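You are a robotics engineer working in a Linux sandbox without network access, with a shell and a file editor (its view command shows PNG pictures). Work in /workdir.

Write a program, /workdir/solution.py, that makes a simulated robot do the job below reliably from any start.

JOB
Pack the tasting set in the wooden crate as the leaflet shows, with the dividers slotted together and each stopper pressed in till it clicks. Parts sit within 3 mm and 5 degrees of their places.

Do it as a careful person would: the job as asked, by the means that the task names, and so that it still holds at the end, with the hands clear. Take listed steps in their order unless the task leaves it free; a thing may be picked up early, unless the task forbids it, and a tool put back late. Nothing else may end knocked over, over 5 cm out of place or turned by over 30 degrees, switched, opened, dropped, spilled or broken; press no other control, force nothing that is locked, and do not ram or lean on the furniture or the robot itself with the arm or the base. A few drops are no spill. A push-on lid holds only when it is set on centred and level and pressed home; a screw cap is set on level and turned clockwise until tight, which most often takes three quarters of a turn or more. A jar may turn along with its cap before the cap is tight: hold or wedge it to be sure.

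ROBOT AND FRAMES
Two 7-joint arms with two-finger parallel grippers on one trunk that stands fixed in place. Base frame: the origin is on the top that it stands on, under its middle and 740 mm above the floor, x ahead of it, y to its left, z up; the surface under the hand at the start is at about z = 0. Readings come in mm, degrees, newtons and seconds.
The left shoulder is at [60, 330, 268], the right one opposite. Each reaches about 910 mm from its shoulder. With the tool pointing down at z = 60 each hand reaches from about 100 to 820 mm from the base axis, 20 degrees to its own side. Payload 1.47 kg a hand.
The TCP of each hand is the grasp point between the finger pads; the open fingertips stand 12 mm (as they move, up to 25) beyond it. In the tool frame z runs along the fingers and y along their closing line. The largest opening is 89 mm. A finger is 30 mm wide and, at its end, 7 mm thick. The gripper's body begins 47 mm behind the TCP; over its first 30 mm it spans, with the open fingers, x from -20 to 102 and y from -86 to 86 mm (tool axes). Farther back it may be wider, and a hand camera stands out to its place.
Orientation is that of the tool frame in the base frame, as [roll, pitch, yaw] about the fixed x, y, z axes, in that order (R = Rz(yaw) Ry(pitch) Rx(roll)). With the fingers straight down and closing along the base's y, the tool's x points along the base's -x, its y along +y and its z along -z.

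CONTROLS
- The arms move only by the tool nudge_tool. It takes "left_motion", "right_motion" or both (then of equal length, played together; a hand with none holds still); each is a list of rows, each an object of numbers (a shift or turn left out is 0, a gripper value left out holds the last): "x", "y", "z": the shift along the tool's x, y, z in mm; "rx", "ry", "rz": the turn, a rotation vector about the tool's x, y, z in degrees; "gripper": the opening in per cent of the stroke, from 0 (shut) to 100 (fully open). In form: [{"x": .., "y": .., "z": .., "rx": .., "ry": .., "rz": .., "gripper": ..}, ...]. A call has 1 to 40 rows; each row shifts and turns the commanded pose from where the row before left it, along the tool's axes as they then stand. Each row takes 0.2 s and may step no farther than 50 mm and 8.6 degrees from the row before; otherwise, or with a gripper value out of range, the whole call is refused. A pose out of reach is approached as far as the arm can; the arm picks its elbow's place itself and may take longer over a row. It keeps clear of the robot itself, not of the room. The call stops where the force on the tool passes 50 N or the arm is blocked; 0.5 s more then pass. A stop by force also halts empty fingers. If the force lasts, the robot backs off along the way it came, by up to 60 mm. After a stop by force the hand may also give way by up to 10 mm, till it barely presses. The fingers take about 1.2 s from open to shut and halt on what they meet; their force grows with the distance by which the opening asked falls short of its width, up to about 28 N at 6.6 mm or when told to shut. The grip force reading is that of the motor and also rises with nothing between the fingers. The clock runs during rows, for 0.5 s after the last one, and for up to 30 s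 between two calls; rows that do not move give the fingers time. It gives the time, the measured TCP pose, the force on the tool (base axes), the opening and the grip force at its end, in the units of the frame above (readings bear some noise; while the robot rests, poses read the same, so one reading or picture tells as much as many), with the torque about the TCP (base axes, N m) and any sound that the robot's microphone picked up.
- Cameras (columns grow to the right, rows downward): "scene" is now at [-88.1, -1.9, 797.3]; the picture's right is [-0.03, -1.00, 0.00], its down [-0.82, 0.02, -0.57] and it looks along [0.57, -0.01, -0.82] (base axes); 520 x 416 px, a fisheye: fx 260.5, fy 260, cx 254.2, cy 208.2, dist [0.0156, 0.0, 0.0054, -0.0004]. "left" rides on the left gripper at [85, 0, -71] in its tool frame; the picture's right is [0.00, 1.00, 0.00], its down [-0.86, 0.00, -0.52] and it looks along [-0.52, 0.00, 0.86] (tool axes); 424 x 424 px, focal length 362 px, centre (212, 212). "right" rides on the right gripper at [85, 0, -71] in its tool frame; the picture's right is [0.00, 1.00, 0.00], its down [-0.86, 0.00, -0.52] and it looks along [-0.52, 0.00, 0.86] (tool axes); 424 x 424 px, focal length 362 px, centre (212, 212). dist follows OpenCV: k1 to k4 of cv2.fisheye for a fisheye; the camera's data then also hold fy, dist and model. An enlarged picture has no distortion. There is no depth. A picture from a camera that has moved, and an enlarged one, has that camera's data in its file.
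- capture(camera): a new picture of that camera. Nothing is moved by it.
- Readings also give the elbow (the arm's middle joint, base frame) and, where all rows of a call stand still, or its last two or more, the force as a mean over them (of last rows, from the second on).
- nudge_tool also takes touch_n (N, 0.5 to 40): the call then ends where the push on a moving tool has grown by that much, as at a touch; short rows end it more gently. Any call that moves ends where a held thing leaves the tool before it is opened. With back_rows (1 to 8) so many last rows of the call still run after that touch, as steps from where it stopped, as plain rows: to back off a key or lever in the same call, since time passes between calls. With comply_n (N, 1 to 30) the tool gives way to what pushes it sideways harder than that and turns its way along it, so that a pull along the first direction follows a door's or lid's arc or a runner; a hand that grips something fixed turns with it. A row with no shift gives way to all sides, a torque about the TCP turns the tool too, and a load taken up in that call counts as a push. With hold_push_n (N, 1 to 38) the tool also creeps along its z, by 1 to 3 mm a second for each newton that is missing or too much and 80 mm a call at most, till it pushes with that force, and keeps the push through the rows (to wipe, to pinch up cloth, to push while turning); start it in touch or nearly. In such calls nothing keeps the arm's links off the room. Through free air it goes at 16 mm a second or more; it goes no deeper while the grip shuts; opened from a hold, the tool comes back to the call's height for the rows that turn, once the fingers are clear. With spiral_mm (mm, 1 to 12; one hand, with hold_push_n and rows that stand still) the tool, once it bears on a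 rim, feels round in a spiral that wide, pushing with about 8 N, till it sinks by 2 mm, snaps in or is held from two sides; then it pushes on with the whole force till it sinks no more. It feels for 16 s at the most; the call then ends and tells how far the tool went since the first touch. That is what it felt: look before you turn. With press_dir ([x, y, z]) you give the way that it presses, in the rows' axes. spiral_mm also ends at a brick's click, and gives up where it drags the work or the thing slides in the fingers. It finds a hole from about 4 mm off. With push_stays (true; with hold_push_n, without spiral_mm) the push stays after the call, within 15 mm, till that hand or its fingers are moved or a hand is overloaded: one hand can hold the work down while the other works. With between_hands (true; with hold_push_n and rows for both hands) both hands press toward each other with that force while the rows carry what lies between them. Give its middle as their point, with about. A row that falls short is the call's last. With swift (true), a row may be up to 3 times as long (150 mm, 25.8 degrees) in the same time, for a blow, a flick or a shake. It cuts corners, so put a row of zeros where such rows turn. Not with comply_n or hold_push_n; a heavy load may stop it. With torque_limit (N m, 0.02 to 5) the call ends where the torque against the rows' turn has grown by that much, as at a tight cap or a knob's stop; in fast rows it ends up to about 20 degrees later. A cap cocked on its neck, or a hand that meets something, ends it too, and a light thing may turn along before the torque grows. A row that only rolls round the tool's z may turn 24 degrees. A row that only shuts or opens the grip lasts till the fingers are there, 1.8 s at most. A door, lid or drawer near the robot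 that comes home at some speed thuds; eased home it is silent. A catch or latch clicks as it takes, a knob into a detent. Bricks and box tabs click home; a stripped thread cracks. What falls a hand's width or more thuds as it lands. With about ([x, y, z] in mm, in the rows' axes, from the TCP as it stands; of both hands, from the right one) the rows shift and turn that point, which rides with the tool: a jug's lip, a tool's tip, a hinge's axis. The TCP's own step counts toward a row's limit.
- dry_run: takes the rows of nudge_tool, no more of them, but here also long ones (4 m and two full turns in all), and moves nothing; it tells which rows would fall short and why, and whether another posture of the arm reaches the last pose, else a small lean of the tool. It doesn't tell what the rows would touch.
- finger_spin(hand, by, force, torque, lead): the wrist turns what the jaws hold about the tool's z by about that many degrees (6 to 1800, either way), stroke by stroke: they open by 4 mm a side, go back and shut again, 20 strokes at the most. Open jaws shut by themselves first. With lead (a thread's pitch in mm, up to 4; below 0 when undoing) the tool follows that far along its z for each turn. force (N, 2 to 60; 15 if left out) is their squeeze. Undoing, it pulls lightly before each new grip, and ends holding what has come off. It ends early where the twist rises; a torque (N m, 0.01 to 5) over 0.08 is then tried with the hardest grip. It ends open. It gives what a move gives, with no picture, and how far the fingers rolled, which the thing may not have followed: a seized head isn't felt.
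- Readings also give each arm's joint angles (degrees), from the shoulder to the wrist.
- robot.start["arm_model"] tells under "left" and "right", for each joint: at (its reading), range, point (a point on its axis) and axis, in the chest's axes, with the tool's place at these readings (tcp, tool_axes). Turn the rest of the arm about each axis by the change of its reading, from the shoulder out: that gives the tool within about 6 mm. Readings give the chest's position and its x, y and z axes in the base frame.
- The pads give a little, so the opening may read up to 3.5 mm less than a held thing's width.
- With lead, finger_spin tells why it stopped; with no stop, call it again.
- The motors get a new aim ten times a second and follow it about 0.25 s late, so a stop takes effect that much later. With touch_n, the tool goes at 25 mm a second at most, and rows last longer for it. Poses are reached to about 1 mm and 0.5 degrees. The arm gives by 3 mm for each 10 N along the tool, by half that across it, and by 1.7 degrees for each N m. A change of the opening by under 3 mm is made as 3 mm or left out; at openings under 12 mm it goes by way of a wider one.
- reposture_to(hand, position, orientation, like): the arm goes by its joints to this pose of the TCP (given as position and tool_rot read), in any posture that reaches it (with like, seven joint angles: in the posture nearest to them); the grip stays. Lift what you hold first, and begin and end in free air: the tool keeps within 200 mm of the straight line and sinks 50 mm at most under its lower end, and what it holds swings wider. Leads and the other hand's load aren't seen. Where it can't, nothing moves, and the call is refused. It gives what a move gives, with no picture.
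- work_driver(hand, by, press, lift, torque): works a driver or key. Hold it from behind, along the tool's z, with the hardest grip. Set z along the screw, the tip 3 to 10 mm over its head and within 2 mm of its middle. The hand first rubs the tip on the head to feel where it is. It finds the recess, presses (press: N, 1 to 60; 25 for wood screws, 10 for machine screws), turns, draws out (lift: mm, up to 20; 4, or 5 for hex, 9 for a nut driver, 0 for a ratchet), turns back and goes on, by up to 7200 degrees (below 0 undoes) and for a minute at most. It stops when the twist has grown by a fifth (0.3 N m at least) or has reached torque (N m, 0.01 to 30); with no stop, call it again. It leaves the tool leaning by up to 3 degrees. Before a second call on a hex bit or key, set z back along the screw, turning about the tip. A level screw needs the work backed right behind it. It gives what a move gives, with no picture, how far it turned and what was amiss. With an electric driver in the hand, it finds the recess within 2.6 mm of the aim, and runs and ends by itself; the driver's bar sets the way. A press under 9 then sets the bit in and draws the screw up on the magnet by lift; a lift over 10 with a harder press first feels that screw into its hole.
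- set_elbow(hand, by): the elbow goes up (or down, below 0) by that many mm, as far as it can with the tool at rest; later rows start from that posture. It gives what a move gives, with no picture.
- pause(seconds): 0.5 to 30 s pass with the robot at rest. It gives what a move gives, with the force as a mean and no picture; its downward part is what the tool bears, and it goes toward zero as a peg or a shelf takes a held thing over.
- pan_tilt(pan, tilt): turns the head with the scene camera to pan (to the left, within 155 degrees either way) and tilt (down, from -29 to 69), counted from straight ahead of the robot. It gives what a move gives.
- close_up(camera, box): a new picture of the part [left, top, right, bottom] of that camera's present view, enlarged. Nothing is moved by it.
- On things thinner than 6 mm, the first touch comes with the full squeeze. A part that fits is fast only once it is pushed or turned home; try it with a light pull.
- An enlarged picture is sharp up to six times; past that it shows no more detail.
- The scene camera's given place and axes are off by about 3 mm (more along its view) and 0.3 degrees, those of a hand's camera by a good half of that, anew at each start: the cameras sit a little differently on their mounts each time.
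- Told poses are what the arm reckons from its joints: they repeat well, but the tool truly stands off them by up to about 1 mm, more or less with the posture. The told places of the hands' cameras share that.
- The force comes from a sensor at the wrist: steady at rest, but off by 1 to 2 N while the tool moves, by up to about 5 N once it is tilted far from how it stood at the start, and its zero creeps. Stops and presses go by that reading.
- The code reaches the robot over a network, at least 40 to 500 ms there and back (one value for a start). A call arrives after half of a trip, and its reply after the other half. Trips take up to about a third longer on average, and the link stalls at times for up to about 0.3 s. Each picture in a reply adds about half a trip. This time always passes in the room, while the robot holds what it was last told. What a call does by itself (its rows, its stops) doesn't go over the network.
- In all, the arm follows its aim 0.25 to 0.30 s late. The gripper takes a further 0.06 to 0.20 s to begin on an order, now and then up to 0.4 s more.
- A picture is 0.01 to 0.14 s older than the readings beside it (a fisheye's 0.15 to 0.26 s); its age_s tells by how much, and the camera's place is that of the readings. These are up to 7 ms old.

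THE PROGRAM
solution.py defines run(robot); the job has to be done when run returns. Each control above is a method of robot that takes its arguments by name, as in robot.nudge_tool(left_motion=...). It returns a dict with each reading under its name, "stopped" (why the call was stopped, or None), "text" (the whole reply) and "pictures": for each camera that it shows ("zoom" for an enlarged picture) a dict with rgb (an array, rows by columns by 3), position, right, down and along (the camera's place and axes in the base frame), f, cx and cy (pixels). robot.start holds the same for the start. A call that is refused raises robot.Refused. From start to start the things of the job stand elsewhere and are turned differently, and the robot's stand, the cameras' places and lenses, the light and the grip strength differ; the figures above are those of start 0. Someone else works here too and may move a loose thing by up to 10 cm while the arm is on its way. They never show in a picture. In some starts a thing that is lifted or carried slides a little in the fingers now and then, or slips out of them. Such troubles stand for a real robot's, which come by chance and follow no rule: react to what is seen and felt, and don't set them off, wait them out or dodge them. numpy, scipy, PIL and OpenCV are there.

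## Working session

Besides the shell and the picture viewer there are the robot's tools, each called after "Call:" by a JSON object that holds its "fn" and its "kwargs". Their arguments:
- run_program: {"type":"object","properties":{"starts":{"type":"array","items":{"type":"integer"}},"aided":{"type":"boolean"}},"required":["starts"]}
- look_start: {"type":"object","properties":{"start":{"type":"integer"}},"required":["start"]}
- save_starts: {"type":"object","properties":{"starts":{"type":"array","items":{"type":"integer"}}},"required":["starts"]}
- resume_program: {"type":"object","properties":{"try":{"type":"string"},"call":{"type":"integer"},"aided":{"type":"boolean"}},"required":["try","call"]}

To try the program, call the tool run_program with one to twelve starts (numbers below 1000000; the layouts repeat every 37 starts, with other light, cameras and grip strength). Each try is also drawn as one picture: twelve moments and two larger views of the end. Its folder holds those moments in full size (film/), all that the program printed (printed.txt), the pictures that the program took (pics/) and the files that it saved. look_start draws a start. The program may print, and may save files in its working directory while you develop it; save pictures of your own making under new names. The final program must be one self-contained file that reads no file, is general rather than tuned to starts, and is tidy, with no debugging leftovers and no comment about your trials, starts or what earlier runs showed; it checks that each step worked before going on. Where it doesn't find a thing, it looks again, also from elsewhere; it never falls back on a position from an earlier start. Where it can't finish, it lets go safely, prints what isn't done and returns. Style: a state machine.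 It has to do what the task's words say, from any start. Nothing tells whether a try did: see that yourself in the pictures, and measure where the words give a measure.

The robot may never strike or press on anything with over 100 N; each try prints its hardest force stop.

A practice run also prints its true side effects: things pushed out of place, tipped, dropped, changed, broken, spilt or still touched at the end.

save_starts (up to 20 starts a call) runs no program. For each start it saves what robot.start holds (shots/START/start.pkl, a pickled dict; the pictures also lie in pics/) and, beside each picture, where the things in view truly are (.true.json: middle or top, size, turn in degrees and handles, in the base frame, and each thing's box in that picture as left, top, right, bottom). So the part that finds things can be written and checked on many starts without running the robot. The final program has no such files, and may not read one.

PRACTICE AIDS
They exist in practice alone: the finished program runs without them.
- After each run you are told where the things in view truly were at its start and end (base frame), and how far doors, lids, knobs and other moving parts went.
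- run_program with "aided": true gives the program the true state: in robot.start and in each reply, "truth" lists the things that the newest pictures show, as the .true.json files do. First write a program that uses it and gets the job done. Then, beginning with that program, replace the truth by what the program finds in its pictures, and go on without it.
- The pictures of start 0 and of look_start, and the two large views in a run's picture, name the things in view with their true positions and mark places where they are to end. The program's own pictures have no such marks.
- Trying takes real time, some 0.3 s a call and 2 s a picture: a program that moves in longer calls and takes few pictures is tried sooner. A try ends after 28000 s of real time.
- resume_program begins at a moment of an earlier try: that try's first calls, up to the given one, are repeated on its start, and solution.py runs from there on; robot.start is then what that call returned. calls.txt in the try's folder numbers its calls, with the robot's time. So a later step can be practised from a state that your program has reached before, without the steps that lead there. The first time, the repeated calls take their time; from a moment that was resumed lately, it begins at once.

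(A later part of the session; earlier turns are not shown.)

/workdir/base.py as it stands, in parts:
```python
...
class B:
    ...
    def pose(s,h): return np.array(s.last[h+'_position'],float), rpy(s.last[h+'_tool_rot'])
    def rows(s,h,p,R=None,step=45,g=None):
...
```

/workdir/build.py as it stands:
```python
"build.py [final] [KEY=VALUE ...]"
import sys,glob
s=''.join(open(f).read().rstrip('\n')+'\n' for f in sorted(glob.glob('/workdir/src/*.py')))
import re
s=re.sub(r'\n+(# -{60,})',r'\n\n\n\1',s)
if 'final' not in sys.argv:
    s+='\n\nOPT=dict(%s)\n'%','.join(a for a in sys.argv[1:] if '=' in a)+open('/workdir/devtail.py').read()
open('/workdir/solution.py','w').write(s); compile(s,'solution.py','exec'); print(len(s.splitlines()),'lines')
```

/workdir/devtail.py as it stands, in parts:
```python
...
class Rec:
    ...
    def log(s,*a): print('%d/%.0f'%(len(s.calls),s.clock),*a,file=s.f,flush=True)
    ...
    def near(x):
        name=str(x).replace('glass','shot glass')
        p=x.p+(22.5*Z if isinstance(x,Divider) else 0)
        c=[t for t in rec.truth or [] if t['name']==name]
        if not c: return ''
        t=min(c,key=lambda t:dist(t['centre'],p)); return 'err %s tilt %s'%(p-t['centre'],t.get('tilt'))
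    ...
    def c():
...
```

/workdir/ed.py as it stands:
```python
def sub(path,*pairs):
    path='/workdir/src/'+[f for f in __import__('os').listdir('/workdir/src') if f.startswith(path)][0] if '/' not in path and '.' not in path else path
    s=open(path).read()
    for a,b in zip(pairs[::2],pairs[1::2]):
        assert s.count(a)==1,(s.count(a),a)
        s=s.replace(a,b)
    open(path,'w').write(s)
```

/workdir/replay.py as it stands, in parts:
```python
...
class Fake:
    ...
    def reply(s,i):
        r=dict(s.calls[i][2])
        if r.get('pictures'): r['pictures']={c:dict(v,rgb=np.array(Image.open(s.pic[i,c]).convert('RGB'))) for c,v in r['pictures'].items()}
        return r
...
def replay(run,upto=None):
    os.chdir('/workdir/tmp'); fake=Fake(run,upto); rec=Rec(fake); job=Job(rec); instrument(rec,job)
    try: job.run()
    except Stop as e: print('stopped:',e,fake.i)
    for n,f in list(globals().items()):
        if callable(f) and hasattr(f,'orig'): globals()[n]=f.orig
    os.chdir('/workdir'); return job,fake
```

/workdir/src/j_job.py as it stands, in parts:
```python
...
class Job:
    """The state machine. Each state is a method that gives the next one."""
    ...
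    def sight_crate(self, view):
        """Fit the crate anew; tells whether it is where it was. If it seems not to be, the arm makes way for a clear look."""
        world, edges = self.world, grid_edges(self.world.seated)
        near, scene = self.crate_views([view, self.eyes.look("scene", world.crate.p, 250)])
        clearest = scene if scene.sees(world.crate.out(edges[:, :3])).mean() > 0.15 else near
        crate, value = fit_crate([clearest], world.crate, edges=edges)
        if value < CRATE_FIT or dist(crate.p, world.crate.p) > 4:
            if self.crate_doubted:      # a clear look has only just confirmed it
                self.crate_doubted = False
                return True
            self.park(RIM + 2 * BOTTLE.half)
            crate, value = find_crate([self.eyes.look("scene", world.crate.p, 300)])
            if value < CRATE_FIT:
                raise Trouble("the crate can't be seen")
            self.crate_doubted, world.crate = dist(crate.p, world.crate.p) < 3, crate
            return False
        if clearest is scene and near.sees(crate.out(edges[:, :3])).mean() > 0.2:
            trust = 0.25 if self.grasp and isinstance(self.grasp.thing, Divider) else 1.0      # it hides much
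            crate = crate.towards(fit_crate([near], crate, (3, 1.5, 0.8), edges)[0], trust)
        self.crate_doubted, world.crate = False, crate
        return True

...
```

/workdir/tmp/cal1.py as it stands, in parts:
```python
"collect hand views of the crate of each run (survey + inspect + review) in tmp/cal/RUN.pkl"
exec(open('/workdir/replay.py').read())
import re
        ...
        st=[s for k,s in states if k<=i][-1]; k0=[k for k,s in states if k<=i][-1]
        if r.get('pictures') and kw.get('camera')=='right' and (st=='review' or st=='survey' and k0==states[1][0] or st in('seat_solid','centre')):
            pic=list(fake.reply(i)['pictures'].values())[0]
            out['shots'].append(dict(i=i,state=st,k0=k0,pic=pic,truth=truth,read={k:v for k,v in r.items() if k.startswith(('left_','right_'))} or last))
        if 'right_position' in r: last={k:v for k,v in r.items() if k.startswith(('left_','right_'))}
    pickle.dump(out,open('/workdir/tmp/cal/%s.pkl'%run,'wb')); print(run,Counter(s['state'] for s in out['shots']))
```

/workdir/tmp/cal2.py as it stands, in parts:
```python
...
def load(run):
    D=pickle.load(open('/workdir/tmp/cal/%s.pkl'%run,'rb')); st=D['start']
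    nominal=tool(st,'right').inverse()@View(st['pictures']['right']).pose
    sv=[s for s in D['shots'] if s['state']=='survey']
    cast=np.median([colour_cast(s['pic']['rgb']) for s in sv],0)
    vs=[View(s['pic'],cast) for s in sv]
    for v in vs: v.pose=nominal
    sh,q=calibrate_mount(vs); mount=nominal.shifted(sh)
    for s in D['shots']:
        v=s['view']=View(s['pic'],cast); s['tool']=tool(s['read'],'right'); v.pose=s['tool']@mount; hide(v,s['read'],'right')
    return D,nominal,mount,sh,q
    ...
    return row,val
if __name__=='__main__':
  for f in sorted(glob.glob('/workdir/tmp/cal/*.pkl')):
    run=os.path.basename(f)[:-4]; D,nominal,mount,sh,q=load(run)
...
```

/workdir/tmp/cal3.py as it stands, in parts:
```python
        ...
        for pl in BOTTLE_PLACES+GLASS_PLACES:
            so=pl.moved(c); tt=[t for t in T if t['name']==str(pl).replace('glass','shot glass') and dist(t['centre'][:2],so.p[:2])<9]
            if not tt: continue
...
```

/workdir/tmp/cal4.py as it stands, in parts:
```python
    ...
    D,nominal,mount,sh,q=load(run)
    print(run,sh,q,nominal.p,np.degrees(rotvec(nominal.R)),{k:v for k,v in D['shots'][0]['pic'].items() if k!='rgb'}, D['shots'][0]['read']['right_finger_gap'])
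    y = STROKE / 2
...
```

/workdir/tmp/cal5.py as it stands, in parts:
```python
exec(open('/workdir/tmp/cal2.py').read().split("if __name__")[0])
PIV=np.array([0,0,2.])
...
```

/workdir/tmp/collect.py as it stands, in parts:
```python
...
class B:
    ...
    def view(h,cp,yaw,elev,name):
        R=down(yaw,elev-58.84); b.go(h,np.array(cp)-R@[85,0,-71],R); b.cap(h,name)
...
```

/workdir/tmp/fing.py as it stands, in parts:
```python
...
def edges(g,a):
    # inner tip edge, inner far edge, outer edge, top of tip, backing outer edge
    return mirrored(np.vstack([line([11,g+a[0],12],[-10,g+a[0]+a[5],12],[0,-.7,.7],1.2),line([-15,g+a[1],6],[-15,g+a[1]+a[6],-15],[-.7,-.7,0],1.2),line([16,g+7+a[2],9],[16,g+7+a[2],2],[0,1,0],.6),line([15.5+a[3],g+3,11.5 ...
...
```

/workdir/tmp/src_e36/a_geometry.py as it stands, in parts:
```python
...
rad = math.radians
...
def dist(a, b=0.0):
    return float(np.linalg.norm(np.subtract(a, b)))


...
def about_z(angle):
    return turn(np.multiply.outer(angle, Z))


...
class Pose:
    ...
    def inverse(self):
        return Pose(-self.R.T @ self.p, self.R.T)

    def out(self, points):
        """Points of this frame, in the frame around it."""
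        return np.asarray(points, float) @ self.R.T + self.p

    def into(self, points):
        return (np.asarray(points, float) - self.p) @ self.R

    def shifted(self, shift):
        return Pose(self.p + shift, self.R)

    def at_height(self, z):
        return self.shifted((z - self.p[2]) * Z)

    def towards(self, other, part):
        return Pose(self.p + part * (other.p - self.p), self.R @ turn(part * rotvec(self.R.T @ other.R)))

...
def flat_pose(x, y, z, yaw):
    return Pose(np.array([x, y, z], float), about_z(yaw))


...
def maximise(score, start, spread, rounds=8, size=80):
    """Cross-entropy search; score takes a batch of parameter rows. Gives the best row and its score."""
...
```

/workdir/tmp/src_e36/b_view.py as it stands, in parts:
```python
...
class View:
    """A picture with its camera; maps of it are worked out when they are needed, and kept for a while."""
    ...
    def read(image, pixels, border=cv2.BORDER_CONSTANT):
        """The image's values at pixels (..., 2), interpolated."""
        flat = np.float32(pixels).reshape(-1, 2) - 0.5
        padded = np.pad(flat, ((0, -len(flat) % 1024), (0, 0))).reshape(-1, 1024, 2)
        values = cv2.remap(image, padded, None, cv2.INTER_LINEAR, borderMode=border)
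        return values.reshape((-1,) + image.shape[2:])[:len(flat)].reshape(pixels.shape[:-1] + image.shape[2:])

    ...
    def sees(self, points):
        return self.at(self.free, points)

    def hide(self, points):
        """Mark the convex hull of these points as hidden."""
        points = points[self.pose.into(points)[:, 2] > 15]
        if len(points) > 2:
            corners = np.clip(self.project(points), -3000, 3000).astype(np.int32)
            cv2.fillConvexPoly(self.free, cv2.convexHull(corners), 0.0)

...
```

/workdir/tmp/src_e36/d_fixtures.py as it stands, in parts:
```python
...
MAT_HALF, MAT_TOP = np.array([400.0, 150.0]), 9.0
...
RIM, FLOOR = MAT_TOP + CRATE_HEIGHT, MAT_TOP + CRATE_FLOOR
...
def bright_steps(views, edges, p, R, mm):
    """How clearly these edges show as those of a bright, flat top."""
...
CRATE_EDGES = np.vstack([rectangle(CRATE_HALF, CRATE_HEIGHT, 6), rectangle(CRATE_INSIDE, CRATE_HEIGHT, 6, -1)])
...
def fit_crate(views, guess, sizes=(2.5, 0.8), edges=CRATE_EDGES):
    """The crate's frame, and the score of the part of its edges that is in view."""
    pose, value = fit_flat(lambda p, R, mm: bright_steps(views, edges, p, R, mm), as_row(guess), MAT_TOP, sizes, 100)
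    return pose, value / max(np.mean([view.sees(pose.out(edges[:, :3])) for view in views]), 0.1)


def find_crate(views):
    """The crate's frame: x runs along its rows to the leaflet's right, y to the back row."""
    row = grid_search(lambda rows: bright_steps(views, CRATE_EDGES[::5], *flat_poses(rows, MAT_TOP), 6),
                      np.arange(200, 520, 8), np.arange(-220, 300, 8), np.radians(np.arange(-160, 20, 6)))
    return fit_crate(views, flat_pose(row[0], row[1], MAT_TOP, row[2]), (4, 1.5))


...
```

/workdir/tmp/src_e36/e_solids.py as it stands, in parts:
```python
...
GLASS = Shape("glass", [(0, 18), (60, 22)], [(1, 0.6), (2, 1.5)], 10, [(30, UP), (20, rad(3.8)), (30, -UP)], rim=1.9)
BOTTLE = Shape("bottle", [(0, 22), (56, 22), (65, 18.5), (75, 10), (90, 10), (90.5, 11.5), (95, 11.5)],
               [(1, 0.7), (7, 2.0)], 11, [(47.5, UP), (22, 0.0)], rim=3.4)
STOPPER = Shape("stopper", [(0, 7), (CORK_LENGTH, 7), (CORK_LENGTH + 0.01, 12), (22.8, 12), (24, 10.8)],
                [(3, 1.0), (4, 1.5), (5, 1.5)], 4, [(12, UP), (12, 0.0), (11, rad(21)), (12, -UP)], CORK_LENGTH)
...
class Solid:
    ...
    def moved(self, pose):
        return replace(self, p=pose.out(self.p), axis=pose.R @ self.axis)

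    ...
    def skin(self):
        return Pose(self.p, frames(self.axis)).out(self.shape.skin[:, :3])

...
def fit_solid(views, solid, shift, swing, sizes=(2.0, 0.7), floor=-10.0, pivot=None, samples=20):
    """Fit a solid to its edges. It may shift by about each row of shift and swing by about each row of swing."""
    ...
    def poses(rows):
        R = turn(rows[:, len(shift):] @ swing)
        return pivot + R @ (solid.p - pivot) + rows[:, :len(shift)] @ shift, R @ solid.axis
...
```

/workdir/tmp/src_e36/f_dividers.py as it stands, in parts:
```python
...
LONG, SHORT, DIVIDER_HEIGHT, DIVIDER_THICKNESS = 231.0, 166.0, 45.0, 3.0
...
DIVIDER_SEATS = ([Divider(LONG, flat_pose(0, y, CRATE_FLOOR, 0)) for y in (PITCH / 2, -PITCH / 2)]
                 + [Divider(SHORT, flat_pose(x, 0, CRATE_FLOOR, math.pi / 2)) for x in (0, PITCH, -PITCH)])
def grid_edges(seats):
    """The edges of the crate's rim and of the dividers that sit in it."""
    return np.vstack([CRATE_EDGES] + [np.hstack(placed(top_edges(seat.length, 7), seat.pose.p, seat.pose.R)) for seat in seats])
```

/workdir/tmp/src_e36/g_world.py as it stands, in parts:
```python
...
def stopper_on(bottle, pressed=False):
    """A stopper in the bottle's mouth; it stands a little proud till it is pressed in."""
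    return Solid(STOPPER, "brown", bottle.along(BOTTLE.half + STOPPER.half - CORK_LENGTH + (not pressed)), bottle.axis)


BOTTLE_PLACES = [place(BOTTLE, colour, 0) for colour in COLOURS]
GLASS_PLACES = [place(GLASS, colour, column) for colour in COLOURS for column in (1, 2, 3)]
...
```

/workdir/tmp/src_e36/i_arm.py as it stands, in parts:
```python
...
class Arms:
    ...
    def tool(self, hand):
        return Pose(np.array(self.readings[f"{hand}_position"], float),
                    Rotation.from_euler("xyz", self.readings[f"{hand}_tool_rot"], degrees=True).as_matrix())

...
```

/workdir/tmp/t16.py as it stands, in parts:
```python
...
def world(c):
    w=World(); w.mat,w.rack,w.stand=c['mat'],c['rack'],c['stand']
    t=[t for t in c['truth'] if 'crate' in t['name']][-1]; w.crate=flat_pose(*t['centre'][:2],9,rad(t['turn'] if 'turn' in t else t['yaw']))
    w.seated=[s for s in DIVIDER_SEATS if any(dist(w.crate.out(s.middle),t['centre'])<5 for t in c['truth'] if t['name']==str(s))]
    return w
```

```bash
cd /workdir && cat > tmp/cal6.py <<'EOF'
exec(open('/workdir/tmp/cal2.py').read().split("if __name__")[0])
def fitz(views,crate,edges,prior):
    row=np.array([*crate.p,crate.yaw])
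    for mm in (1.5,0.8):
        row,val=maximise(lambda r: bright_steps(views,edges,r[:,:3],about_z(r[:,3]),mm)-prior*(r[:,2]-MAT_TOP)**2,row,[mm,mm,1.5*mm,mm/100],8,80)
    return Pose(row[:3],about_z(row[3]))
res={}
for f in sorted(glob.glob('/workdir/tmp/cal/*.pkl')):
    run=os.path.basename(f)[:-4]; D,nominal,mount,sh,q=load(run); edges=grid_edges(DIVIDER_SEATS); R={}
    for s in D['shots']:
        if s['state'] not in('seat_solid','centre') or not s['truth']: continue
        T=s['truth']; t=[t for t in T if 'crate' in t['name']]
        if not t: continue
        t=t[0]; c=flat_pose(*t['centre'][:2],MAT_TOP,rad(t['yaw']))
        pl=min(BOTTLE_PLACES+GLASS_PLACES,key=lambda p:dist(p.moved(c).p[:2],s['tool'].p[:2])); so=pl.moved(c)
        tt=[t for t in T if t['name']==str(pl).replace('glass','shot glass') and dist(t['centre'][:2],so.p[:2])<9]
        if not tt: continue
        v=copy(s['view']); v.free=v.free.copy()
        for p in BOTTLE_PLACES+GLASS_PLACES:
            if any(dist(t['centre'][:2],p.moved(c).p[:2])<9 and 'div' not in t['name'] for t in T) or p.colour=='orange':
                sk=p.moved(c).skin(); v.hide(sk[sk[:,2]>RIM-5])
        seen=v.sees(c.out(edges[:,:3])).mean()
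        if seen<0.2: continue
        c3=fit_crate([v],c,(3,1.5,0.8),edges)[0]
        for k,p in (('3',c3),('z0',fitz([v],c3,edges,0)),('z1',fitz([v],c3,edges,0.0003)),('z2',fitz([v],c3,edges,0.001))):
            w=s['view']; w.pose=c@p.inverse()@v.pose
            x,val=fit_solid([w],so,3*np.eye(3)[:2],[],(0.8,0.7),RIM,samples=250)
            R.setdefault(k,[]).append(np.r_[(x.p-tt[0]['centre'])[:2],pl.shape is BOTTLE,p.p[2]-MAT_TOP,seen])
    print(run,*['| %s: mean %s max %.1f dz %.1f/%.1f'%(k,np.array(E)[:,:2].mean(0),np.hypot(*np.array(E)[:,:2].T).max(),np.array(E)[:,3].mean(),np.array(E)[:,3].std()) for k,E in R.items()],flush=True)
    for k in R: res.setdefault(k,[]).append(np.array(R[k]))
pickle.dump(res,open('/workdir/tmp/cal6.res','wb'))
for k,Es in res.items():
    E=np.vstack(Es); W=np.vstack([e[:,:2]-e[:,:2].mean(0) for e in Es]); r=np.hypot(*E[:,:2].T)
    print(k,len(E),'mean',E[:,:2].mean(0).round(2).tolist(),'sd',E[:,:2].std(0).round(2).tolist(),'within',W.std(0).round(2).tolist(),'>2',(r>2).sum(),'>2.5',(r>2.5).sum(),'seen',E[:,4].min(),E[:,4].mean())
EOF
time python3 tmp/cal6.py 2>&1 | cut -c1-220
```

```text
042_start197 | 3: mean [-0.3  0.4] max 1.5 dz 0.0/0.0 | z0: mean [-0.3  0.4] max 1.5 dz -0.4/0.6 | z1: mean [-0.3  0.3] max 1.5 dz -0.4/0.6 | z2: mean [-0.3  0.3] max 1.5 dz -0.4/0.5
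042_start198 | 3: mean [ 0.5 -1. ] max 3.3 dz 0.0/0.0 | z0: mean [ 0.3 -0.6] max 2.7 dz -1.1/0.7 | z1: mean [ 0.3 -0.6] max 2.7 dz -1.1/0.7 | z2: mean [ 0.3 -0.7] max 2.8 dz -1.0/0.6
042_start199 | 3: mean [-0.7 -0.3] max 1.6 dz 0.0/0.0 | z0: mean [-0.8 -0.2] max 1.8 dz -0.5/0.6 | z1: mean [-0.8 -0.3] max 1.8 dz -0.4/0.6 | z2: mean [-0.8 -0.3] max 1.8 dz -0.4/0.6
042_start200 | 3: mean [-0.1  1.4] max 3.1 dz 0.0/0.0 | z0: mean [-0.   1.4] max 3.0 dz -0.1/0.6 | z1: mean [-0.   1.5] max 3.1 dz -0.1/0.6 | z2: mean [-0.   1.4] max 3.0 dz -0.1/0.5
042_start201 | 3: mean [-0.5 -0.5] max 4.4 dz 0.0/0.0 | z0: mean [-0.4 -0.5] max 4.4 dz -0.4/0.5 | z1: mean [-0.4 -0.5] max 4.3 dz -0.4/0.4 | z2: mean [-0.4 -0.5] max 4.4 dz -0.4/0.4
042_start206 | 3: mean [-0.3  0.3] max 1.6 dz 0.0/0.0 | z0: mean [-0.1  0.2] max 1.5 dz -0.3/0.3 | z1: mean [-0.2  0.2] max 1.5 dz -0.2/0.2 | z2: mean [-0.2  0.2] max 1.5 dz -0.2/0.2
042_start207 | 3: mean [-0.5  0.2] max 3.4 dz 0.0/0.0 | z0: mean [-0.5  0.1] max 3.3 dz -0.8/0.4 | z1: mean [-0.5  0.2] max 3.3 dz -0.7/0.4 | z2: mean [-0.5  0.2] max 3.4 dz -0.6/0.3
042_start212 | 3: mean [0.2 1.3] max 2.1 dz 0.0/0.0 | z0: mean [-0.   1.5] max 2.7 dz -0.2/0.4 | z1: mean [0.2 1.3] max 2.0 dz -0.2/0.4 | z2: mean [0.2 1.3] max 2.0 dz -0.2/0.4
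043_start198 | 3: mean [ 0.2 -1.2] max 3.8 dz 0.0/0.0 | z0: mean [ 0.1 -0.9] max 3.6 dz -1.0/0.6 | z1: mean [ 0.1 -1. ] max 3.6 dz -1.0/0.5 | z2: mean [ 0.1 -1. ] max 3.6 dz -0.9/0.5
043_start214 | 3: mean [ 0.5 -0.3] max 1.5 dz 0.0/0.0 | z0: mean [ 0.4 -0.2] max 1.1 dz -1.2/0.3 | z1: mean [ 0.4 -0.2] max 1.1 dz -1.1/0.3 | z2: mean [ 0.4 -0.2] max 1.2 dz -1.0/0.3
043_start215 | 3: mean [-0.5 -0. ] max 1.1 dz 0.0/0.0 | z0: mean [-0.5  0.1] max 1.2 dz -0.5/0.3 | z1: mean [-0.5  0.1] max 1.1 dz -0.5/0.3 | z2: mean [-0.5  0.1] max 1.2 dz -0.5/0.3
043_start217 | 3: mean [-1.3  1.5] max 5.1 dz 0.0/0.0 | z0: mean [-1.1  0.9] max 11.7 dz -3.5/0.9 | z1: mean [-0.8  1.3] max 4.8 dz -3.4/0.8 | z2: mean [-0.8  1.3] max 4.8 dz -3.2/0.8
043_start218 | 3: mean [0.4 0.9] max 2.7 dz 0.0/0.0 | z0: mean [0.4 0.9] max 2.6 dz -0.2/0.6 | z1: mean [0.4 0.9] max 2.6 dz -0.2/0.6 | z2: mean [0.4 0.9] max 2.6 dz -0.2/0.5
043_start220 | 3: mean [0.6 0.5] max 3.3 dz 0.0/0.0 | z0: mean [0.6 0.5] max 3.4 dz -0.2/0.3 | z1: mean [0.6 0.5] max 3.4 dz -0.2/0.3 | z2: mean [0.6 0.5] max 3.3 dz -0.1/0.3
043_start221 | 3: mean [-0.5  0.4] max 4.4 dz 0.0/0.0 | z0: mean [-0.4  0.4] max 4.1 dz -1.2/0.2 | z1: mean [-0.4  0.4] max 4.0 dz -1.1/0.2 | z2: mean [-0.4  0.4] max 4.2 dz -1.1/0.2
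043_start247 | 3: mean [-0.7  1. ] max 4.5 dz 0.0/0.0 | z0: mean [-0.8  1. ] max 4.5 dz -0.8/0.5 | z1: mean [-0.8  0.9] max 4.5 dz -0.8/0.5 | z2: mean [-0.8  0.9] max 4.4 dz -0.7/0.4
3 197 mean [-0.21, 0.3] sd [1.32, 1.21] within [1.21, 0.86] >2 42 >2.5 31 seen 0.2574087083339691 0.5054041215308427
z0 197 mean [-0.22, 0.31] sd [1.39, 1.23] within [1.3, 1.0] >2 41 >2.5 29 seen 0.2574087083339691 0.5054041215308427
z1 197 mean [-0.18, 0.32] sd [1.25, 1.12] within [1.17, 0.82] >2 41 >2.5 28 seen 0.2574087083339691 0.5054041215308427
z2 197 mean [-0.18, 0.32] sd [1.26, 1.12] within [1.18, 0.82] >2 41 >2.5 29 seen 0.2574087083339691 0.5054041215308427
real	2m4.814s
user	2m4.254s
sys	0m0.520s
```

```bash
cd /workdir && python3 - <<'EOF'
import pickle,numpy as np
np.set_printoptions(precision=1,suppress=True,linewidth=200)
r=pickle.load(open('tmp/cal6.res','rb'))['z1']
for i,E in enumerate(r):
    d=np.hypot(*E[:,:2].T); print(i,[(j,E[j,:2].round(1).tolist(),'B' if E[j,2] else 'G') for j in np.where(d>2.3)[0]])
E=np.vstack(r)
for b in (0,1): print(b,E[E[:,2]==b,:2].mean(0),E[E[:,2]==b,:2].std(0),(E[:,2]==b).sum())
EOF
grep -h "offset" runs/04[23]*/log.txt | grep -o "offset .*" | python3 -c "
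import sys,re,numpy as np
R={}
for l in sys.stdin:
    m=re.search(r'offset (\w+ \w+).*err \[ *([-\d.]+) +([-\d.]+)',l)
    if m and abs(float(m[2]))<9 and abs(float(m[3]))<9: R.setdefault(m[1],[]).append([float(m[2]),float(m[3])])
for k,v in R.items(): v=np.array(v); print(k,len(v),v.mean(0).round(2),v.std(0).round(2),(np.hypot(*v.T)>2.5).sum())
"
```

```text
0 []
1 [(np.int64(2), [-0.3, -2.5], 'B'), (np.int64(4), [1.7, -2.1], 'B')]
2 []
3 [(np.int64(3), [-2.3, 2.1], 'B'), (np.int64(4), [-2.3, 1.6], 'B')]
4 [(np.int64(10), [1.1, -2.5], 'B'), (np.int64(11), [1.2, -2.4], 'B'), (np.int64(12), [-3.6, -2.4], 'B'), (np.int64(13), [-3.6, -2.1], 'B')]
5 []
6 [(np.int64(3), [-2.5, -0.7], 'B'), (np.int64(4), [-3.2, -1.0], 'B'), (np.int64(5), [-2.9, -0.5], 'B'), (np.int64(6), [-2.1, 1.5], 'B')]
7 []
8 [(np.int64(3), [2.5, -2.1], 'B'), (np.int64(4), [2.4, -2.0], 'B'), (np.int64(5), [2.8, -2.3], 'B'), (np.int64(6), [1.9, -1.9], 'B'), (np.int64(14), [-2.9, -2.0], 'B'), (np.int64(15), [-2.8, -1.1], 'B')]
9 []
10 []
11 [(np.int64(2), [-3.6, 2.2], 'B'), (np.int64(3), [-4.0, 2.6], 'B'), (np.int64(4), [-4.0, -1.7], 'B'), (np.int64(5), [-2.7, -2.8], 'B'), (np.int64(6), [0.9, 2.2], 'G'), (np.int64(8), [-1.0, 2.2], 'G'), (np.int64(10), [0.1, 2.4], 'G'), (np.int64(11), [1.0, 2.1], 'G')]
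12 [(np.int64(0), [2.1, 1.5], 'B')]
13 [(np.int64(4), [1.8, 2.9], 'B'), (np.int64(5), [2.2, 2.1], 'B')]
14 [(np.int64(3), [-3.8, -0.4], 'B'), (np.int64(4), [-4.0, -0.1], 'B')]
15 [(np.int64(3), [-4.5, 0.6], 'B'), (np.int64(4), [-4.1, 0.3], 'B')]
0 [-0.   0.5] [0.6 0.9] 119
1 [-0.4  0. ] [1.8 1.4] 78
blue bottle 104 [-0.11  0.13] [1.05 0.82] 5
green bottle 101 [-0.04  0.01] [1.01 1.02] 9
orange bottle 99 [ 0.01 -0.01] [0.9  0.83] 2
green glass 129 [-0.16  0.21] [0.91 0.92] 5
orange glass 46 [ 0.08 -0.05] [0.97 1.11] 4
blue glass 137 [-0.26  0.26] [1.02 0.85] 8
```

```bash
cd /workdir && cat > tmp/cal7.py <<'EOF'
exec(open('/workdir/tmp/cal2.py').read().split("if __name__")[0])
def fitz(views,crate,edges,prior,sizes=(1.5,0.8)):
    row=np.array([*crate.p,crate.yaw])
    for mm in sizes:
        row,val=maximise(lambda r: bright_steps(views,edges,r[:,:3],about_z(r[:,3]),mm)-prior*(r[:,2]-crate.p[2])**2,row,[mm,mm,1.5*mm,mm/100],8,80)
    return Pose(row[:3],about_z(row[3]))
GRID=grid_edges(DIVIDER_SEATS); LONG=grid_edges([s for s in DIVIDER_SEATS if s.length>200])
def variants(v,c):
    c3=fit_crate([v],c,(3,1.5,0.8),GRID)[0]; g=fitz([v],c3,GRID,0.0003)
    return dict(flat=c3,grid=g,rim=fitz([v],c3,CRATE_EDGES,0.0003),long=fitz([v],c3,LONG,0.0003),rim3=fit_crate([v],c3,(1.5,0.8))[0])
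res={}
for f in sorted(glob.glob('/workdir/tmp/cal/*.pkl')):
    run=os.path.basename(f)[:-4]; D,nominal,mount,sh,q=load(run); R={}
    for s in D['shots']:
        if s['state'] not in('seat_solid','centre') or not s['truth']: continue
        T=s['truth']; t=[t for t in T if 'crate' in t['name']]
        if not t: continue
        t=t[0]; c=flat_pose(*t['centre'][:2],MAT_TOP,rad(t['yaw']))
        pl=min(BOTTLE_PLACES+GLASS_PLACES,key=lambda p:dist(p.moved(c).p[:2],s['tool'].p[:2])); so=pl.moved(c)
        tt=[t for t in T if t['name']==str(pl).replace('glass','shot glass') and dist(t['centre'][:2],so.p[:2])<9]
        if not tt or pl.shape is BOTTLE and s['state']=='centre': continue
        v=copy(s['view']); v.free=v.free.copy()
        for p in BOTTLE_PLACES+GLASS_PLACES:
            if any(dist(t['centre'][:2],p.moved(c).p[:2])<9 and 'div' not in t['name'] for t in T) or p.colour=='orange':
                sk=p.moved(c).skin(); v.hide(sk[sk[:,2]>RIM-5])
        if v.sees(c.out(GRID[:,:3])).mean()<0.2: continue
        for k,p in variants(v,c).items():
            w=s['view']; w.pose=c@p.inverse()@v.pose
            x,val=fit_solid([w],so,3*np.eye(3)[:2],[],(0.8,0.7),RIM,samples=250)
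            R.setdefault('I'+k,[]).append(np.r_[(x.p-tt[0]['centre'])[:2],pl.shape is BOTTLE])
    rv=[s for s in D['shots'] if s['state']=='review']; rv=[s for s in rv if s['k0']==rv[-1]['k0']]
    T=rv[-1]['truth']; t=[t for t in T if 'crate' in t['name']][0]; c=flat_pose(*t['centre'][:2],MAT_TOP,rad(t['yaw'])); poses={}
    for s in rv:
        v=copy(s['view']); v.free=v.free.copy()
        for pl in BOTTLE_PLACES+GLASS_PLACES:
            sk=pl.moved(c).skin(); v.hide(sk[sk[:,2]>RIM-5])
        for pl in BOTTLE_PLACES: v.hide(stopper_on(pl.moved(c),True).skin())
        for k,p in variants(v,c).items(): poses.setdefault(k,[]).append(c@p.inverse()@v.pose)
    for k in poses:
        views=[s['view'] for s in rv]
        for v,p in zip(views,poses[k]): v.pose=p
        for pl in BOTTLE_PLACES+GLASS_PLACES:
            so=pl.moved(c); tt=[t for t in T if t['name']==str(pl).replace('glass','shot glass') and dist(t['centre'][:2],so.p[:2])<9]
            if not tt: continue
            seen,val=fit_solid(views,stopper_on(so,True) if pl.shape is BOTTLE else so,3*np.eye(3)[:2],[],(0.8,0.7),RIM,samples=250)
            R.setdefault('R'+k,[]).append(np.r_[(seen.p-tt[0]['centre'])[:2],pl.shape is BOTTLE])
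    dv=[c.into(t['centre'])[:2] for t in T if 'divider' in t['name']]
    print(run,'short %.1f long %.1f'%(np.mean([d[0] for d in dv[2:]]),np.mean([d[1] for d in dv[:2]])),*['%s %s'%(k,np.array(E)[:,:2].mean(0)) for k,E in R.items() if k[1:] in('grid','rim')],flush=True)
    for k in R: res.setdefault(k,[]).append(np.array(R[k]))
for k,Es in res.items():
    E=np.vstack(Es); W=np.vstack([e[:,:2]-e[:,:2].mean(0) for e in Es]); r=np.hypot(*E[:,:2].T)
    print(k,len(E),'mean',E[:,:2].mean(0).round(2).tolist(),'sd',E[:,:2].std(0).round(2).tolist(),'within',W.std(0).round(2).tolist(),'>1.5',(r>1.5).sum(),'>2',(r>2).sum(),'>2.5',(r>2.5).sum())
EOF
time python3 tmp/cal7.py 2>&1 | cut -c1-220
```

```text
042_start197 short 0.7 long 0.5 Igrid [-0.3  0.3] Irim [-0.2 -0.3] Rgrid [-0.8 -0.1] Rrim [-0.8 -0.5]
042_start198 short -1.0 long -0.5 Igrid [ 0.3 -0.4] Irim [0.6 0.3] Rgrid [-0.  -0.6] Rrim [0.2 0.3]
042_start199 short -0.7 long 0.5 Igrid [-0.8 -0.3] Irim [-0.7  0.2] Rgrid [-0.9 -0.2] Rrim [-0.6  0.1]
042_start200 short 1.7 long 0.5 Igrid [0.3 1.4] Irim [0.3 0.7] Rgrid [0.  0.9] Rrim [0.1 0.3]
042_start201 short -0.3 long 0.5 Igrid [-0.1  0.2] Irim [0.  0.4] Rgrid [-0.3 -0.1] Rrim [-0. -0.]
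042_start206 short 0.7 long 0.5 Igrid [-0.2  0.2] Irim [0.1 0.2] Rgrid [-0.2  0.3] Rrim [-0.1  0.3]
042_start207 short 0.3 long 0.5 Igrid [0.3 0.3] Irim [ 0.5 -0.2] Rgrid [ 0.2 -0.1] Rrim [ 0.5 -0.5]
042_start212 short 0.0 long 0.5 Igrid [0.3 1.5] Irim [0.2 0.9] Rgrid [-0.2 -0. ] Rrim [-0.3 -0.2]
043_start198 short -1.3 long 0.5 Igrid [-0.2 -0.5] Irim [ 0.1 -0.1] Rgrid [-0.2 -0.9] Rrim [ 0.  -0.5]
043_start214 short -0.3 long -0.5 Igrid [ 0.4 -0.2] Irim [0.1 0.1] Rgrid [ 0.3 -0.1] Rrim [0.2 0.2]
043_start215 short 0.3 long 0.5 Igrid [-0.5  0.1] Irim [-0.2  0.2] Rgrid [-0.8 -0. ] Rrim [-0.6  0.1]
043_start217 short 1.7 long 0.0 Igrid [0.2 1.7] Irim [0.8 0.8] Rgrid [0.4 1. ] Rrim [0.6 0.5]
043_start218 short 0.7 long 0.1 Igrid [0.4 0.9] Irim [0.2 0.4] Rgrid [-0.1  0.3] Rrim [-0.1 -0.2]
043_start220 short 0.0 long 0.5 Igrid [0.2 0.5] Irim [0.3 0.8] Rgrid [-0.1 -0.1] Rrim [ 0.1 -0.1]
043_start221 short 0.7 long 0.5 Igrid [0.3 0.5] Irim [0.6 0.2] Rgrid [0.  0.3] Rrim [0.1 0.4]
043_start247 short 0.3 long 0.5 Igrid [-0.1  1. ] Irim [0.2 0.5] Rgrid [0.2 0.6] Rrim [0.3 0.3]
Iflat 165 mean [0.01, 0.47] sd [0.68, 0.98] within [0.6, 0.61] >1.5 38 >2 15 >2.5 5
Igrid 165 mean [0.03, 0.49] sd [0.66, 0.87] within [0.57, 0.54] >1.5 35 >2 14 >2.5 1
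Irim 165 mean [0.19, 0.32] sd [0.68, 0.73] within [0.58, 0.64] >1.5 21 >2 6 >2.5 0
Ilong 165 mean [0.04, 0.4] sd [0.64, 0.72] within [0.56, 0.61] >1.5 24 >2 3 >2.5 0
Irim3 165 mean [0.22, 0.27] sd [0.74, 0.77] within [0.64, 0.69] >1.5 24 >2 8 >2.5 4
Rflat 160 mean [-0.16, 0.12] sd [0.58, 0.75] within [0.47, 0.49] >1.5 13 >2 4 >2.5 3
Rgrid 160 mean [-0.15, 0.07] sd [0.62, 0.64] within [0.49, 0.42] >1.5 11 >2 4 >2.5 1
Rrim 160 mean [-0.03, 0.03] sd [0.62, 0.54] within [0.49, 0.43] >1.5 8 >2 2 >2.5 1
Rlong 160 mean [-0.12, 0.06] sd [0.6, 0.52] within [0.48, 0.4] >1.5 5 >2 2 >2.5 0
Rrim3 160 mean [-0.05, -0.07] sd [0.58, 0.57] within [0.46, 0.49] >1.5 8 >2 4 >2.5 1
real	3m55.854s
user	3m55.258s
sys	0m0.358s
```

```bash
cd /workdir && sed -n 1,50p src/f_dividers.py; sed -n 186,202p src/f_dividers.py; grep -n "grid_edges" src/*.py
```

```text
# ---------------------------------------------------------------- dividers

LONG, SHORT, DIVIDER_HEIGHT, DIVIDER_THICKNESS = 231.0, 166.0, 45.0, 3.0
SLOT_WIDTH, SLOT_MOUTH = 4.2, 10.0
RACK_AT = np.array([-265.0, 0, 0])       # about there, in the mat's frame
RAIL_HALF, RAIL_HEIGHT, RAIL_OFFSET, RACK_PITCH = np.array([8.0, 92.0]), 12.0, 40.0, 40.0
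RACK_SLOTS = RACK_PITCH * np.arange(-2, 3)
RAIL_EDGES = mirrored(rectangle(RAIL_HALF, RAIL_HEIGHT, 4) + [RAIL_OFFSET, 0, 0, 0, 0, 0], 0)
DIVIDER_FIT = 0.2    # the score of a standing divider that is really there
FALLEN_FIT = 0.3     # and of a fallen one; twice that leaves no doubt


def top_edges(length, spacing):
    """The long edges of a divider's top. Its frame lies at the middle of its foot, with x along it."""
    edges = mirrored(line((-length / 2, DIVIDER_THICKNESS / 2, DIVIDER_HEIGHT),
                          (length / 2, DIVIDER_THICKNESS / 2, DIVIDER_HEIGHT), Y, spacing), 1)
    from_slot = np.abs(edges[:, :1] - [-PITCH, 0, PITCH]).min(1)
    return edges[from_slot > SLOT_MOUTH / 2] if length == LONG else edges


def divider_score(views, length, p, R, mm):
    """How clearly a standing divider shows: by its bright top, and by its ends against the mat."""
    x, top = length / 2, DIVIDER_HEIGHT
    tips = mirrored(line((x, -1, top), (x, 1, top), X, 0.7), 0)
    ends = mirrored(line((x, 0, 8), (x, 0, top), X, 4), 0)
    return (0.6 * bright_steps(views, top_edges(length, 4 * max(mm, 2)), p, R, min(mm, 2))
            + 0.15 * bright_steps(views, tips, p, R, mm) - 0.25 * grey_steps(views, ends, p, R, mm))


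@dataclass(eq=False)
class Divider:
    length: float
    pose: Pose
    fallen: bool = False

    def __str__(self):
        return "long divider" if self.length == LONG else "short divider"

    @property
    def p(self):
        return self.pose.p

    @property
    def middle(self):
        return self.pose.out(DIVIDER_HEIGHT / 2 * Z)

    def frames(self, _):
        return self.pose.R @ about_z(np.array([0, math.pi]))

        if mm == 4:     # from here on its slots count, so it is also tried one slot farther and upside down
            along = np.pad(PITCH * row_poses(best[:100])[1][:, :, 0], ((0, 0), (0, 3)))
            best = np.vstack([best, best[:100] + along, best[:100] - along])
            best = np.vstack([best, best + [0, 0, 0, math.pi, 0, 0]])
        rows = np.vstack([best, rng.normal(np.repeat(best, 6, 0), 0.6 * mm / scale)])
    return max((fit_fallen(views, Divider(length, Pose(p - DIVIDER_HEIGHT / 2 * R[:, 2], R), True),
                           R.T * [[4], [2], [2]], R.T * [[rad(6)], [rad(1)], [rad(1)]]) for p, R in zip(*row_poses(best))),
               key=lambda fit: fit[1])


DIVIDER_SEATS = ([Divider(LONG, flat_pose(0, y, CRATE_FLOOR, 0)) for y in (PITCH / 2, -PITCH / 2)]
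                 + [Divider(SHORT, flat_pose(x, 0, CRATE_FLOOR, math.pi / 2)) for x in (0, PITCH, -PITCH)])


def grid_edges(seats):
    """The edges of the crate's rim and of the dividers that sit in it."""
    return np.vstack([CRATE_EDGES] + [np.hstack(placed(top_edges(seat.length, 7), seat.pose.p, seat.pose.R)) for seat in seats])
src/f_dividers.py:200:def grid_edges(seats):
src/j_job.py:310:        world, edges = self.world, grid_edges(self.world.seated)
src/j_job.py:379:        world.crate = fit_crate(self.crate_views(views), world.crate, (5, 2.5, 0.8), grid_edges(world.seated))[0]
```

```bash
cd /workdir && rm -rf tmp/src_e37 && cp -r src tmp/src_e37 && cat > tmp/e38.py <<'EOF'
from ed import sub
sub('d', '''def find_crate(views):''', '''def refine_crate(view, guess, edges):
    """The crate's frame as one close view shows it. Its height tells how far that of the camera is off."""
    row = [*guess.p, guess.yaw]
    for mm in (1.5, 0.8):
        def score(rows):
            return bright_steps([view], edges, rows[:, :3], about_z(rows[:, 3]), mm) - 3e-4 * (rows[:, 2] - MAT_TOP) ** 2
        row, _ = maximise(score, row, [mm, mm, 1.5 * mm, mm / 100])
    return flat_pose(*row)


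def find_crate(views):''')
sub('j', '''        if clearest is scene and near.sees(crate.out(edges[:, :3])).mean() > 0.2:
            trust = 0.25 if self.grasp and isinstance(self.grasp.thing, Divider) else 1.0      # it hides much
            crate = crate.towards(fit_crate([near], crate, (3, 1.5, 0.8), edges)[0], trust)
''', '''        if near.sees(crate.out(edges[:, :3])).mean() > 0.2:
            seen = fit_crate([near], crate, (3, 1.5, 0.8), edges)[0]
            if self.grasp and isinstance(self.grasp.thing, Divider):       # it hides much
                crate = crate.towards(seen, 0.25)
            else:
                seen = refine_crate(near, seen, grid_edges(DIVIDER_SEATS[:2]))     # the short dividers have more play
                crate, view.pose = seen.at_height(MAT_TOP), view.pose.shifted((MAT_TOP - seen.p[2]) * Z)
''')
EOF
PYTHONPATH=. python3 tmp/e38.py
cat > tmp/t2.py <<'EOF'
exec(open('/workdir/replay.py').read())
out=[]
orig=Job.sight_crate
def sc(self,view):
    z=view.pose.p[2]; r=orig(self,view); T=[t for t in self.robot.truth or [] if 'crate' in t['name']]
    if r and T and len(self.world.seated)==5: out.append([*(self.world.crate.p-T[0]['centre'])[:2],view.pose.p[2]-z,self.grasp is not None])
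    return r
Job.sight_crate=sc
for run in sys.argv[1:]:
    out.clear(); replay(run); E=np.array(out)
    for g in (0,1):
        e=E[E[:,3]==g]; print(run,'held' if g else 'free',len(e),'mean',e[:,:3].mean(0).round(2).tolist(),'sd',e[:,:3].std(0).round(2).tolist(),'max dev %.1f'%np.abs(e[:,:3]-e[:,:3].mean(0)).max())
EOF
(SRC=/workdir/tmp/src_e37 python3 tmp/t2.py 043_start217 043_start215 043_start198 > tmp/o1.txt 2>&1 &) ; python3 tmp/t2.py 043_start217 043_start215 043_start198 > tmp/o2.txt 2>&1; sleep 5; grep -v Trouble tmp/o1.txt; echo; grep -v Trouble tmp/o2.txt
```

```text
/workdir/tmp/t2.py:12: RuntimeWarning: Mean of empty slice.
  e=E[E[:,3]==g]; print(run,'held' if g else 'free',len(e),'mean',e[:,:3].mean(0).round(2).tolist(),'sd',e[:,:3].std(0).round(2).tolist(),'max dev %.1f'%np.abs(e[:,:3]-e[:,:3].mean(0)).max())
numpy/_core/_methods.py:136: RuntimeWarning: invalid value encountered in divide
  ret = um.true_divide(
numpy/_core/_methods.py:222: RuntimeWarning: Degrees of freedom <= 0 for slice
  ret = _var(a, axis=axis, dtype=dtype, out=out, ddof=ddof,
numpy/_core/_methods.py:180: RuntimeWarning: invalid value encountered in divide
  arrmean = um.true_divide(arrmean, div, out=arrmean,
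numpy/_core/_methods.py:211: RuntimeWarning: invalid value encountered in divide
  ret = um.true_divide(
stopped: diverged at 432: dry_run was nudge_tool 432
043_start217 free 1 mean [-0.97, -2.05, 0.0] sd [0.0, 0.0, 0.0] max dev 0.0
043_start217 held 2 mean [-0.67, -1.07, 1.74] sd [0.14, 0.76, 1.74] max dev 1.7
stopped: diverged at 528: nudge_tool was pause 528
043_start215 free 1 mean [-0.22, 0.12, 0.74] sd [0.0, 0.0, 0.0] max dev 0.0
043_start215 held 2 mean [0.27, -0.08, 0.71] sd [0.16, 0.11, 0.05] max dev 0.2
stopped: diverged at 344: dry_run was nudge_tool 344
Traceback (most recent call last):
  File "/workdir/tmp/t2.py", line 12, in <module>
    e=E[E[:,3]==g]; print(run,'held' if g else 'free',len(e),'mean',e[:,:3].mean(0).round(2).tolist(),'sd',e[:,:3].std(0).round(2).tolist(),'max dev %.1f'%np.abs(e[:,:3]-e[:,:3].mean(0)).max())
                                                                                                                                                           ~~~~~~~~~~~~~~~~~~~~~~~~~~~~~~~~~~~^^
ValueError: zero-size array to reduction operation maximum which has no identity
```

```bash
cd /workdir && pkill -f tmp/t2.py; cat > tmp/cal8.py <<'EOF'
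exec(open('/workdir/replay.py').read())
exec(open('/workdir/tmp/cal2.py').read().split("if __name__")[0].split('\n',1)[1])
GRID=grid_edges(DIVIDER_SEATS); LONG_=grid_edges(DIVIDER_SEATS[:2]); A={}
for f in sorted(glob.glob('/workdir/tmp/cal/%s*.pkl'%sys.argv[1])):
    run=os.path.basename(f)[:-4]; D,nominal,mount,sh,q=load(run); cast=D['shots'][0]['view'].cast
    L=open('/workdir/runs/%s/log.txt'%run).read().split('\n'); states=[(int(l.split('/')[0]),l.split()[2]) for l in L if ' STATE ' in l]
    fake=Fake(run); E=[]
    for i,(n,kw,r) in enumerate(fake.calls):
        if not isinstance(r,dict): continue
        if 'right_position' in r: last=r
        st=[s for k,s in states if k<=i][-1]
        if n=='capture' and kw['camera']=='right' and st=='carry' and 15<last['right_finger_gap']<50:
            T=r['truth']; t=[t for t in T if 'crate' in t['name']]
            if not t: continue
            t=t[0]; c=flat_pose(*t['centre'][:2],MAT_TOP,rad(t['yaw'])); tl=tool(last,'right')
            if abs(c.into(tl.p)[:2]).max()>110: continue
            v=View(fake.reply(i)['pictures']['right'],cast); v.pose=tl@mount; hide(v,last,'right')
            for t in T:
                if 'glass' in t['name'] or 'bottle' in t['name']:
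                    so=Solid(GLASS if 'glass' in t['name'] else BOTTLE,'blue',np.array(t['centre']),Z)
                    if abs(c.into(so.p)[:2]).max()<120: sk=so.skin(); v.hide(sk[sk[:,2]>RIM-5])
            v.hide(Solid(STOPPER,'',tl.out([0,0,20]),Z).skin())
            seen=v.sees(c.out(GRID[:,:3])).mean()
            if seen<.2: continue
            a=fit_crate([v],c,(3,1.5,.8),GRID)[0]; b=refine_crate(v,a,LONG_)
            E.append([*(a.p-c.p)[:2],*(b.p-c.p),np.degrees(a.yaw-c.yaw),np.degrees(b.yaw-c.yaw),seen])
    E=np.array(E); A[run]=E; print(run,len(E),'mean',E.mean(0).round(1).tolist(),'sd',E.std(0).round(2).tolist(),'maxdev',np.abs(E-E.mean(0)).max(0)[:5].round(1).tolist(),flush=True)
E=np.vstack(list(A.values())); print('rms',np.sqrt((E**2).mean(0)).round(2).tolist())
EOF
(python3 tmp/cal8.py 042 > tmp/o1.txt 2>&1 &) ; python3 tmp/cal8.py 043 > tmp/o2.txt 2>&1; sleep 8; cat tmp/o1.txt tmp/o2.txt | cut -c1-200
```

```text
042_start197 15 mean [1.3, -0.3, 1.2, 0.2, -0.4, -0.1, -0.1, 0.5] sd [0.11, 0.18, 0.19, 0.37, 0.43, 0.11, 0.08, 0.11] maxdev [0.3, 0.4, 0.4, 0.8, 0.9]
042_start198 14 mean [0.0, 1.2, -0.1, 0.2, -0.9, 0.1, 0.1, 0.4] sd [0.89, 0.37, 0.82, 0.57, 0.6, 0.11, 0.07, 0.1] maxdev [1.9, 0.7, 1.8, 1.2, 0.9]
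042_start199 14 mean [0.6, 1.5, 0.6, 0.9, -0.2, -0.3, -0.3, 0.5] sd [0.58, 0.35, 0.66, 0.35, 0.39, 0.13, 0.08, 0.12] maxdev [0.8, 0.6, 1.1, 0.8, 0.8]
042_start200 14 mean [-0.1, -1.0, -0.1, -0.3, -0.1, 0.1, 0.1, 0.5] sd [0.4, 0.66, 0.61, 0.76, 0.54, 0.13, 0.09, 0.1] maxdev [0.7, 1.3, 1.5, 1.2, 1.5]
042_start201 14 mean [0.2, 0.8, 0.1, 0.5, -0.4, 0.0, -0.0, 0.4] sd [0.37, 0.3, 0.48, 0.48, 0.5, 0.08, 0.15, 0.09] maxdev [0.7, 0.8, 0.9, 1.3, 1.1]
042_start206 12 mean [0.3, -0.2, 0.3, -0.1, -0.5, 0.1, 0.1, 0.5] sd [0.28, 0.16, 0.32, 0.25, 0.29, 0.07, 0.1, 0.11] maxdev [0.6, 0.3, 0.6, 0.6, 0.7]
042_start207 15 mean [0.3, -0.8, 0.2, -0.5, -0.9, 0.2, 0.2, 0.4] sd [0.4, 0.29, 0.52, 0.42, 0.56, 0.11, 0.11, 0.08] maxdev [0.8, 0.5, 1.1, 0.8, 1.1]
042_start212 13 mean [-0.0, -0.7, -0.0, -0.5, -0.5, 0.3, 0.2, 0.5] sd [0.33, 0.65, 0.35, 0.68, 0.41, 0.11, 0.1, 0.13] maxdev [0.7, 1.1, 0.8, 1.3, 0.8]
rms [0.71, 1.0, 0.72, 0.71, 0.73, 0.19, 0.2, 0.48]
043_start198 15 mean [0.1, 0.8, 0.0, 0.0, -1.0, 0.1, 0.0, 0.4] sd [0.74, 0.34, 0.61, 0.6, 0.46, 0.12, 0.14, 0.09] maxdev [1.8, 0.6, 1.3, 1.4, 1.0]
043_start214 16 mean [-1.7, 0.6, -2.0, 0.2, -1.3, 0.2, 0.2, 0.4] sd [0.29, 0.35, 0.67, 0.46, 0.71, 0.1, 0.1, 0.1] maxdev [0.4, 0.7, 1.5, 1.2, 1.5]
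043_start215 14 mean [0.5, 0.2, 0.5, 0.0, -0.5, -0.1, -0.0, 0.4] sd [0.23, 0.29, 0.27, 0.51, 0.41, 0.08, 0.08, 0.08] maxdev [0.5, 0.6, 0.6, 1.0, 0.8]
043_start217 12 mean [-1.3, -1.8, -1.1, -1.7, -3.6, 0.1, 0.1, 0.5] sd [0.68, 0.89, 0.74, 0.84, 0.69, 0.11, 0.07, 0.07] maxdev [1.5, 1.6, 1.5, 1.6, 1.7]
043_start218 13 mean [0.6, -0.6, 0.5, -0.3, -0.6, 0.4, 0.4, 0.5] sd [0.34, 0.17, 0.46, 0.19, 0.33, 0.08, 0.07, 0.13] maxdev [0.8, 0.3, 0.8, 0.3, 0.7]
043_start220 13 mean [0.6, 0.1, 0.6, -0.2, -0.2, -0.2, -0.2, 0.5] sd [0.35, 0.41, 0.35, 0.87, 0.52, 0.05, 0.04, 0.11] maxdev [0.6, 0.8, 0.6, 2.3, 1.0]
043_start221 15 mean [-0.6, -0.2, -0.6, -0.5, -1.3, 0.1, 0.0, 0.5] sd [0.58, 0.41, 0.59, 0.61, 0.35, 0.07, 0.07, 0.1] maxdev [1.2, 0.9, 1.1, 1.5, 0.7]
043_start247 14 mean [0.1, -0.6, 0.3, -0.4, -1.2, -0.3, -0.2, 0.5] sd [0.57, 0.4, 0.41, 0.25, 0.46, 0.1, 0.09, 0.11] maxdev [1.3, 1.0, 0.8, 0.5, 0.9]
rms [1.01, 0.88, 1.07, 0.85, 1.57, 0.23, 0.2, 0.47]
```

```bash
cd /workdir && python3 build.py final && cp solution.py tmp/final_try.py && python3 - <<'EOF'
import ast,re,collections
s=open('/workdir/solution.py').read(); t=ast.parse(s)
L=s.split('\n'); print(collections.Counter(min(len(l)//10*10,160) for l in L if len(l)>=110))
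names=collections.Counter(re.findall(r'[A-Za-z_]\w*',s))
defs=set()
for n in ast.walk(t):
    if isinstance(n,(ast.FunctionDef,ast.ClassDef)): defs.add(n.name)
    if isinstance(n,(ast.Import,ast.ImportFrom)): defs|={a.asname or a.name for a in n.names}
    if isinstance(n,ast.Name) and isinstance(n.ctx,ast.Store): defs.add(n.id)
    if isinstance(n,ast.Attribute) and isinstance(n.ctx,ast.Store): defs.add(n.attr)
    if isinstance(n,ast.arg): defs.add(n.arg)
print('used once:',[d for d in defs if names[d]<2])
for f in ast.walk(t):
    if isinstance(f,ast.FunctionDef):
        st={n.id for n in ast.walk(f) if isinstance(n,ast.Name) and isinstance(n.ctx,ast.Store)}|{a.arg for a in f.args.args}
        ld={n.id for n in ast.walk(f) if isinstance(n,ast.Name) and isinstance(n.ctx,ast.Load)}
        u=st-ld-{'_','self'}
        if u: print('unused in',f.name,u)
EOF
python3 -m pyflakes --version; python3 -m black --version; python3 build.py most=10
```

```text
2764 lines
Counter({110: 112, 120: 85, 130: 32, 140: 4, 150: 1})
used once: ['__matmul__', 'on_level']
unused in take_stock {'stopper'}
unused in take {'arms'}
2881 lines
python3.13: No module named pyflakes
python3.13: No module named black
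```

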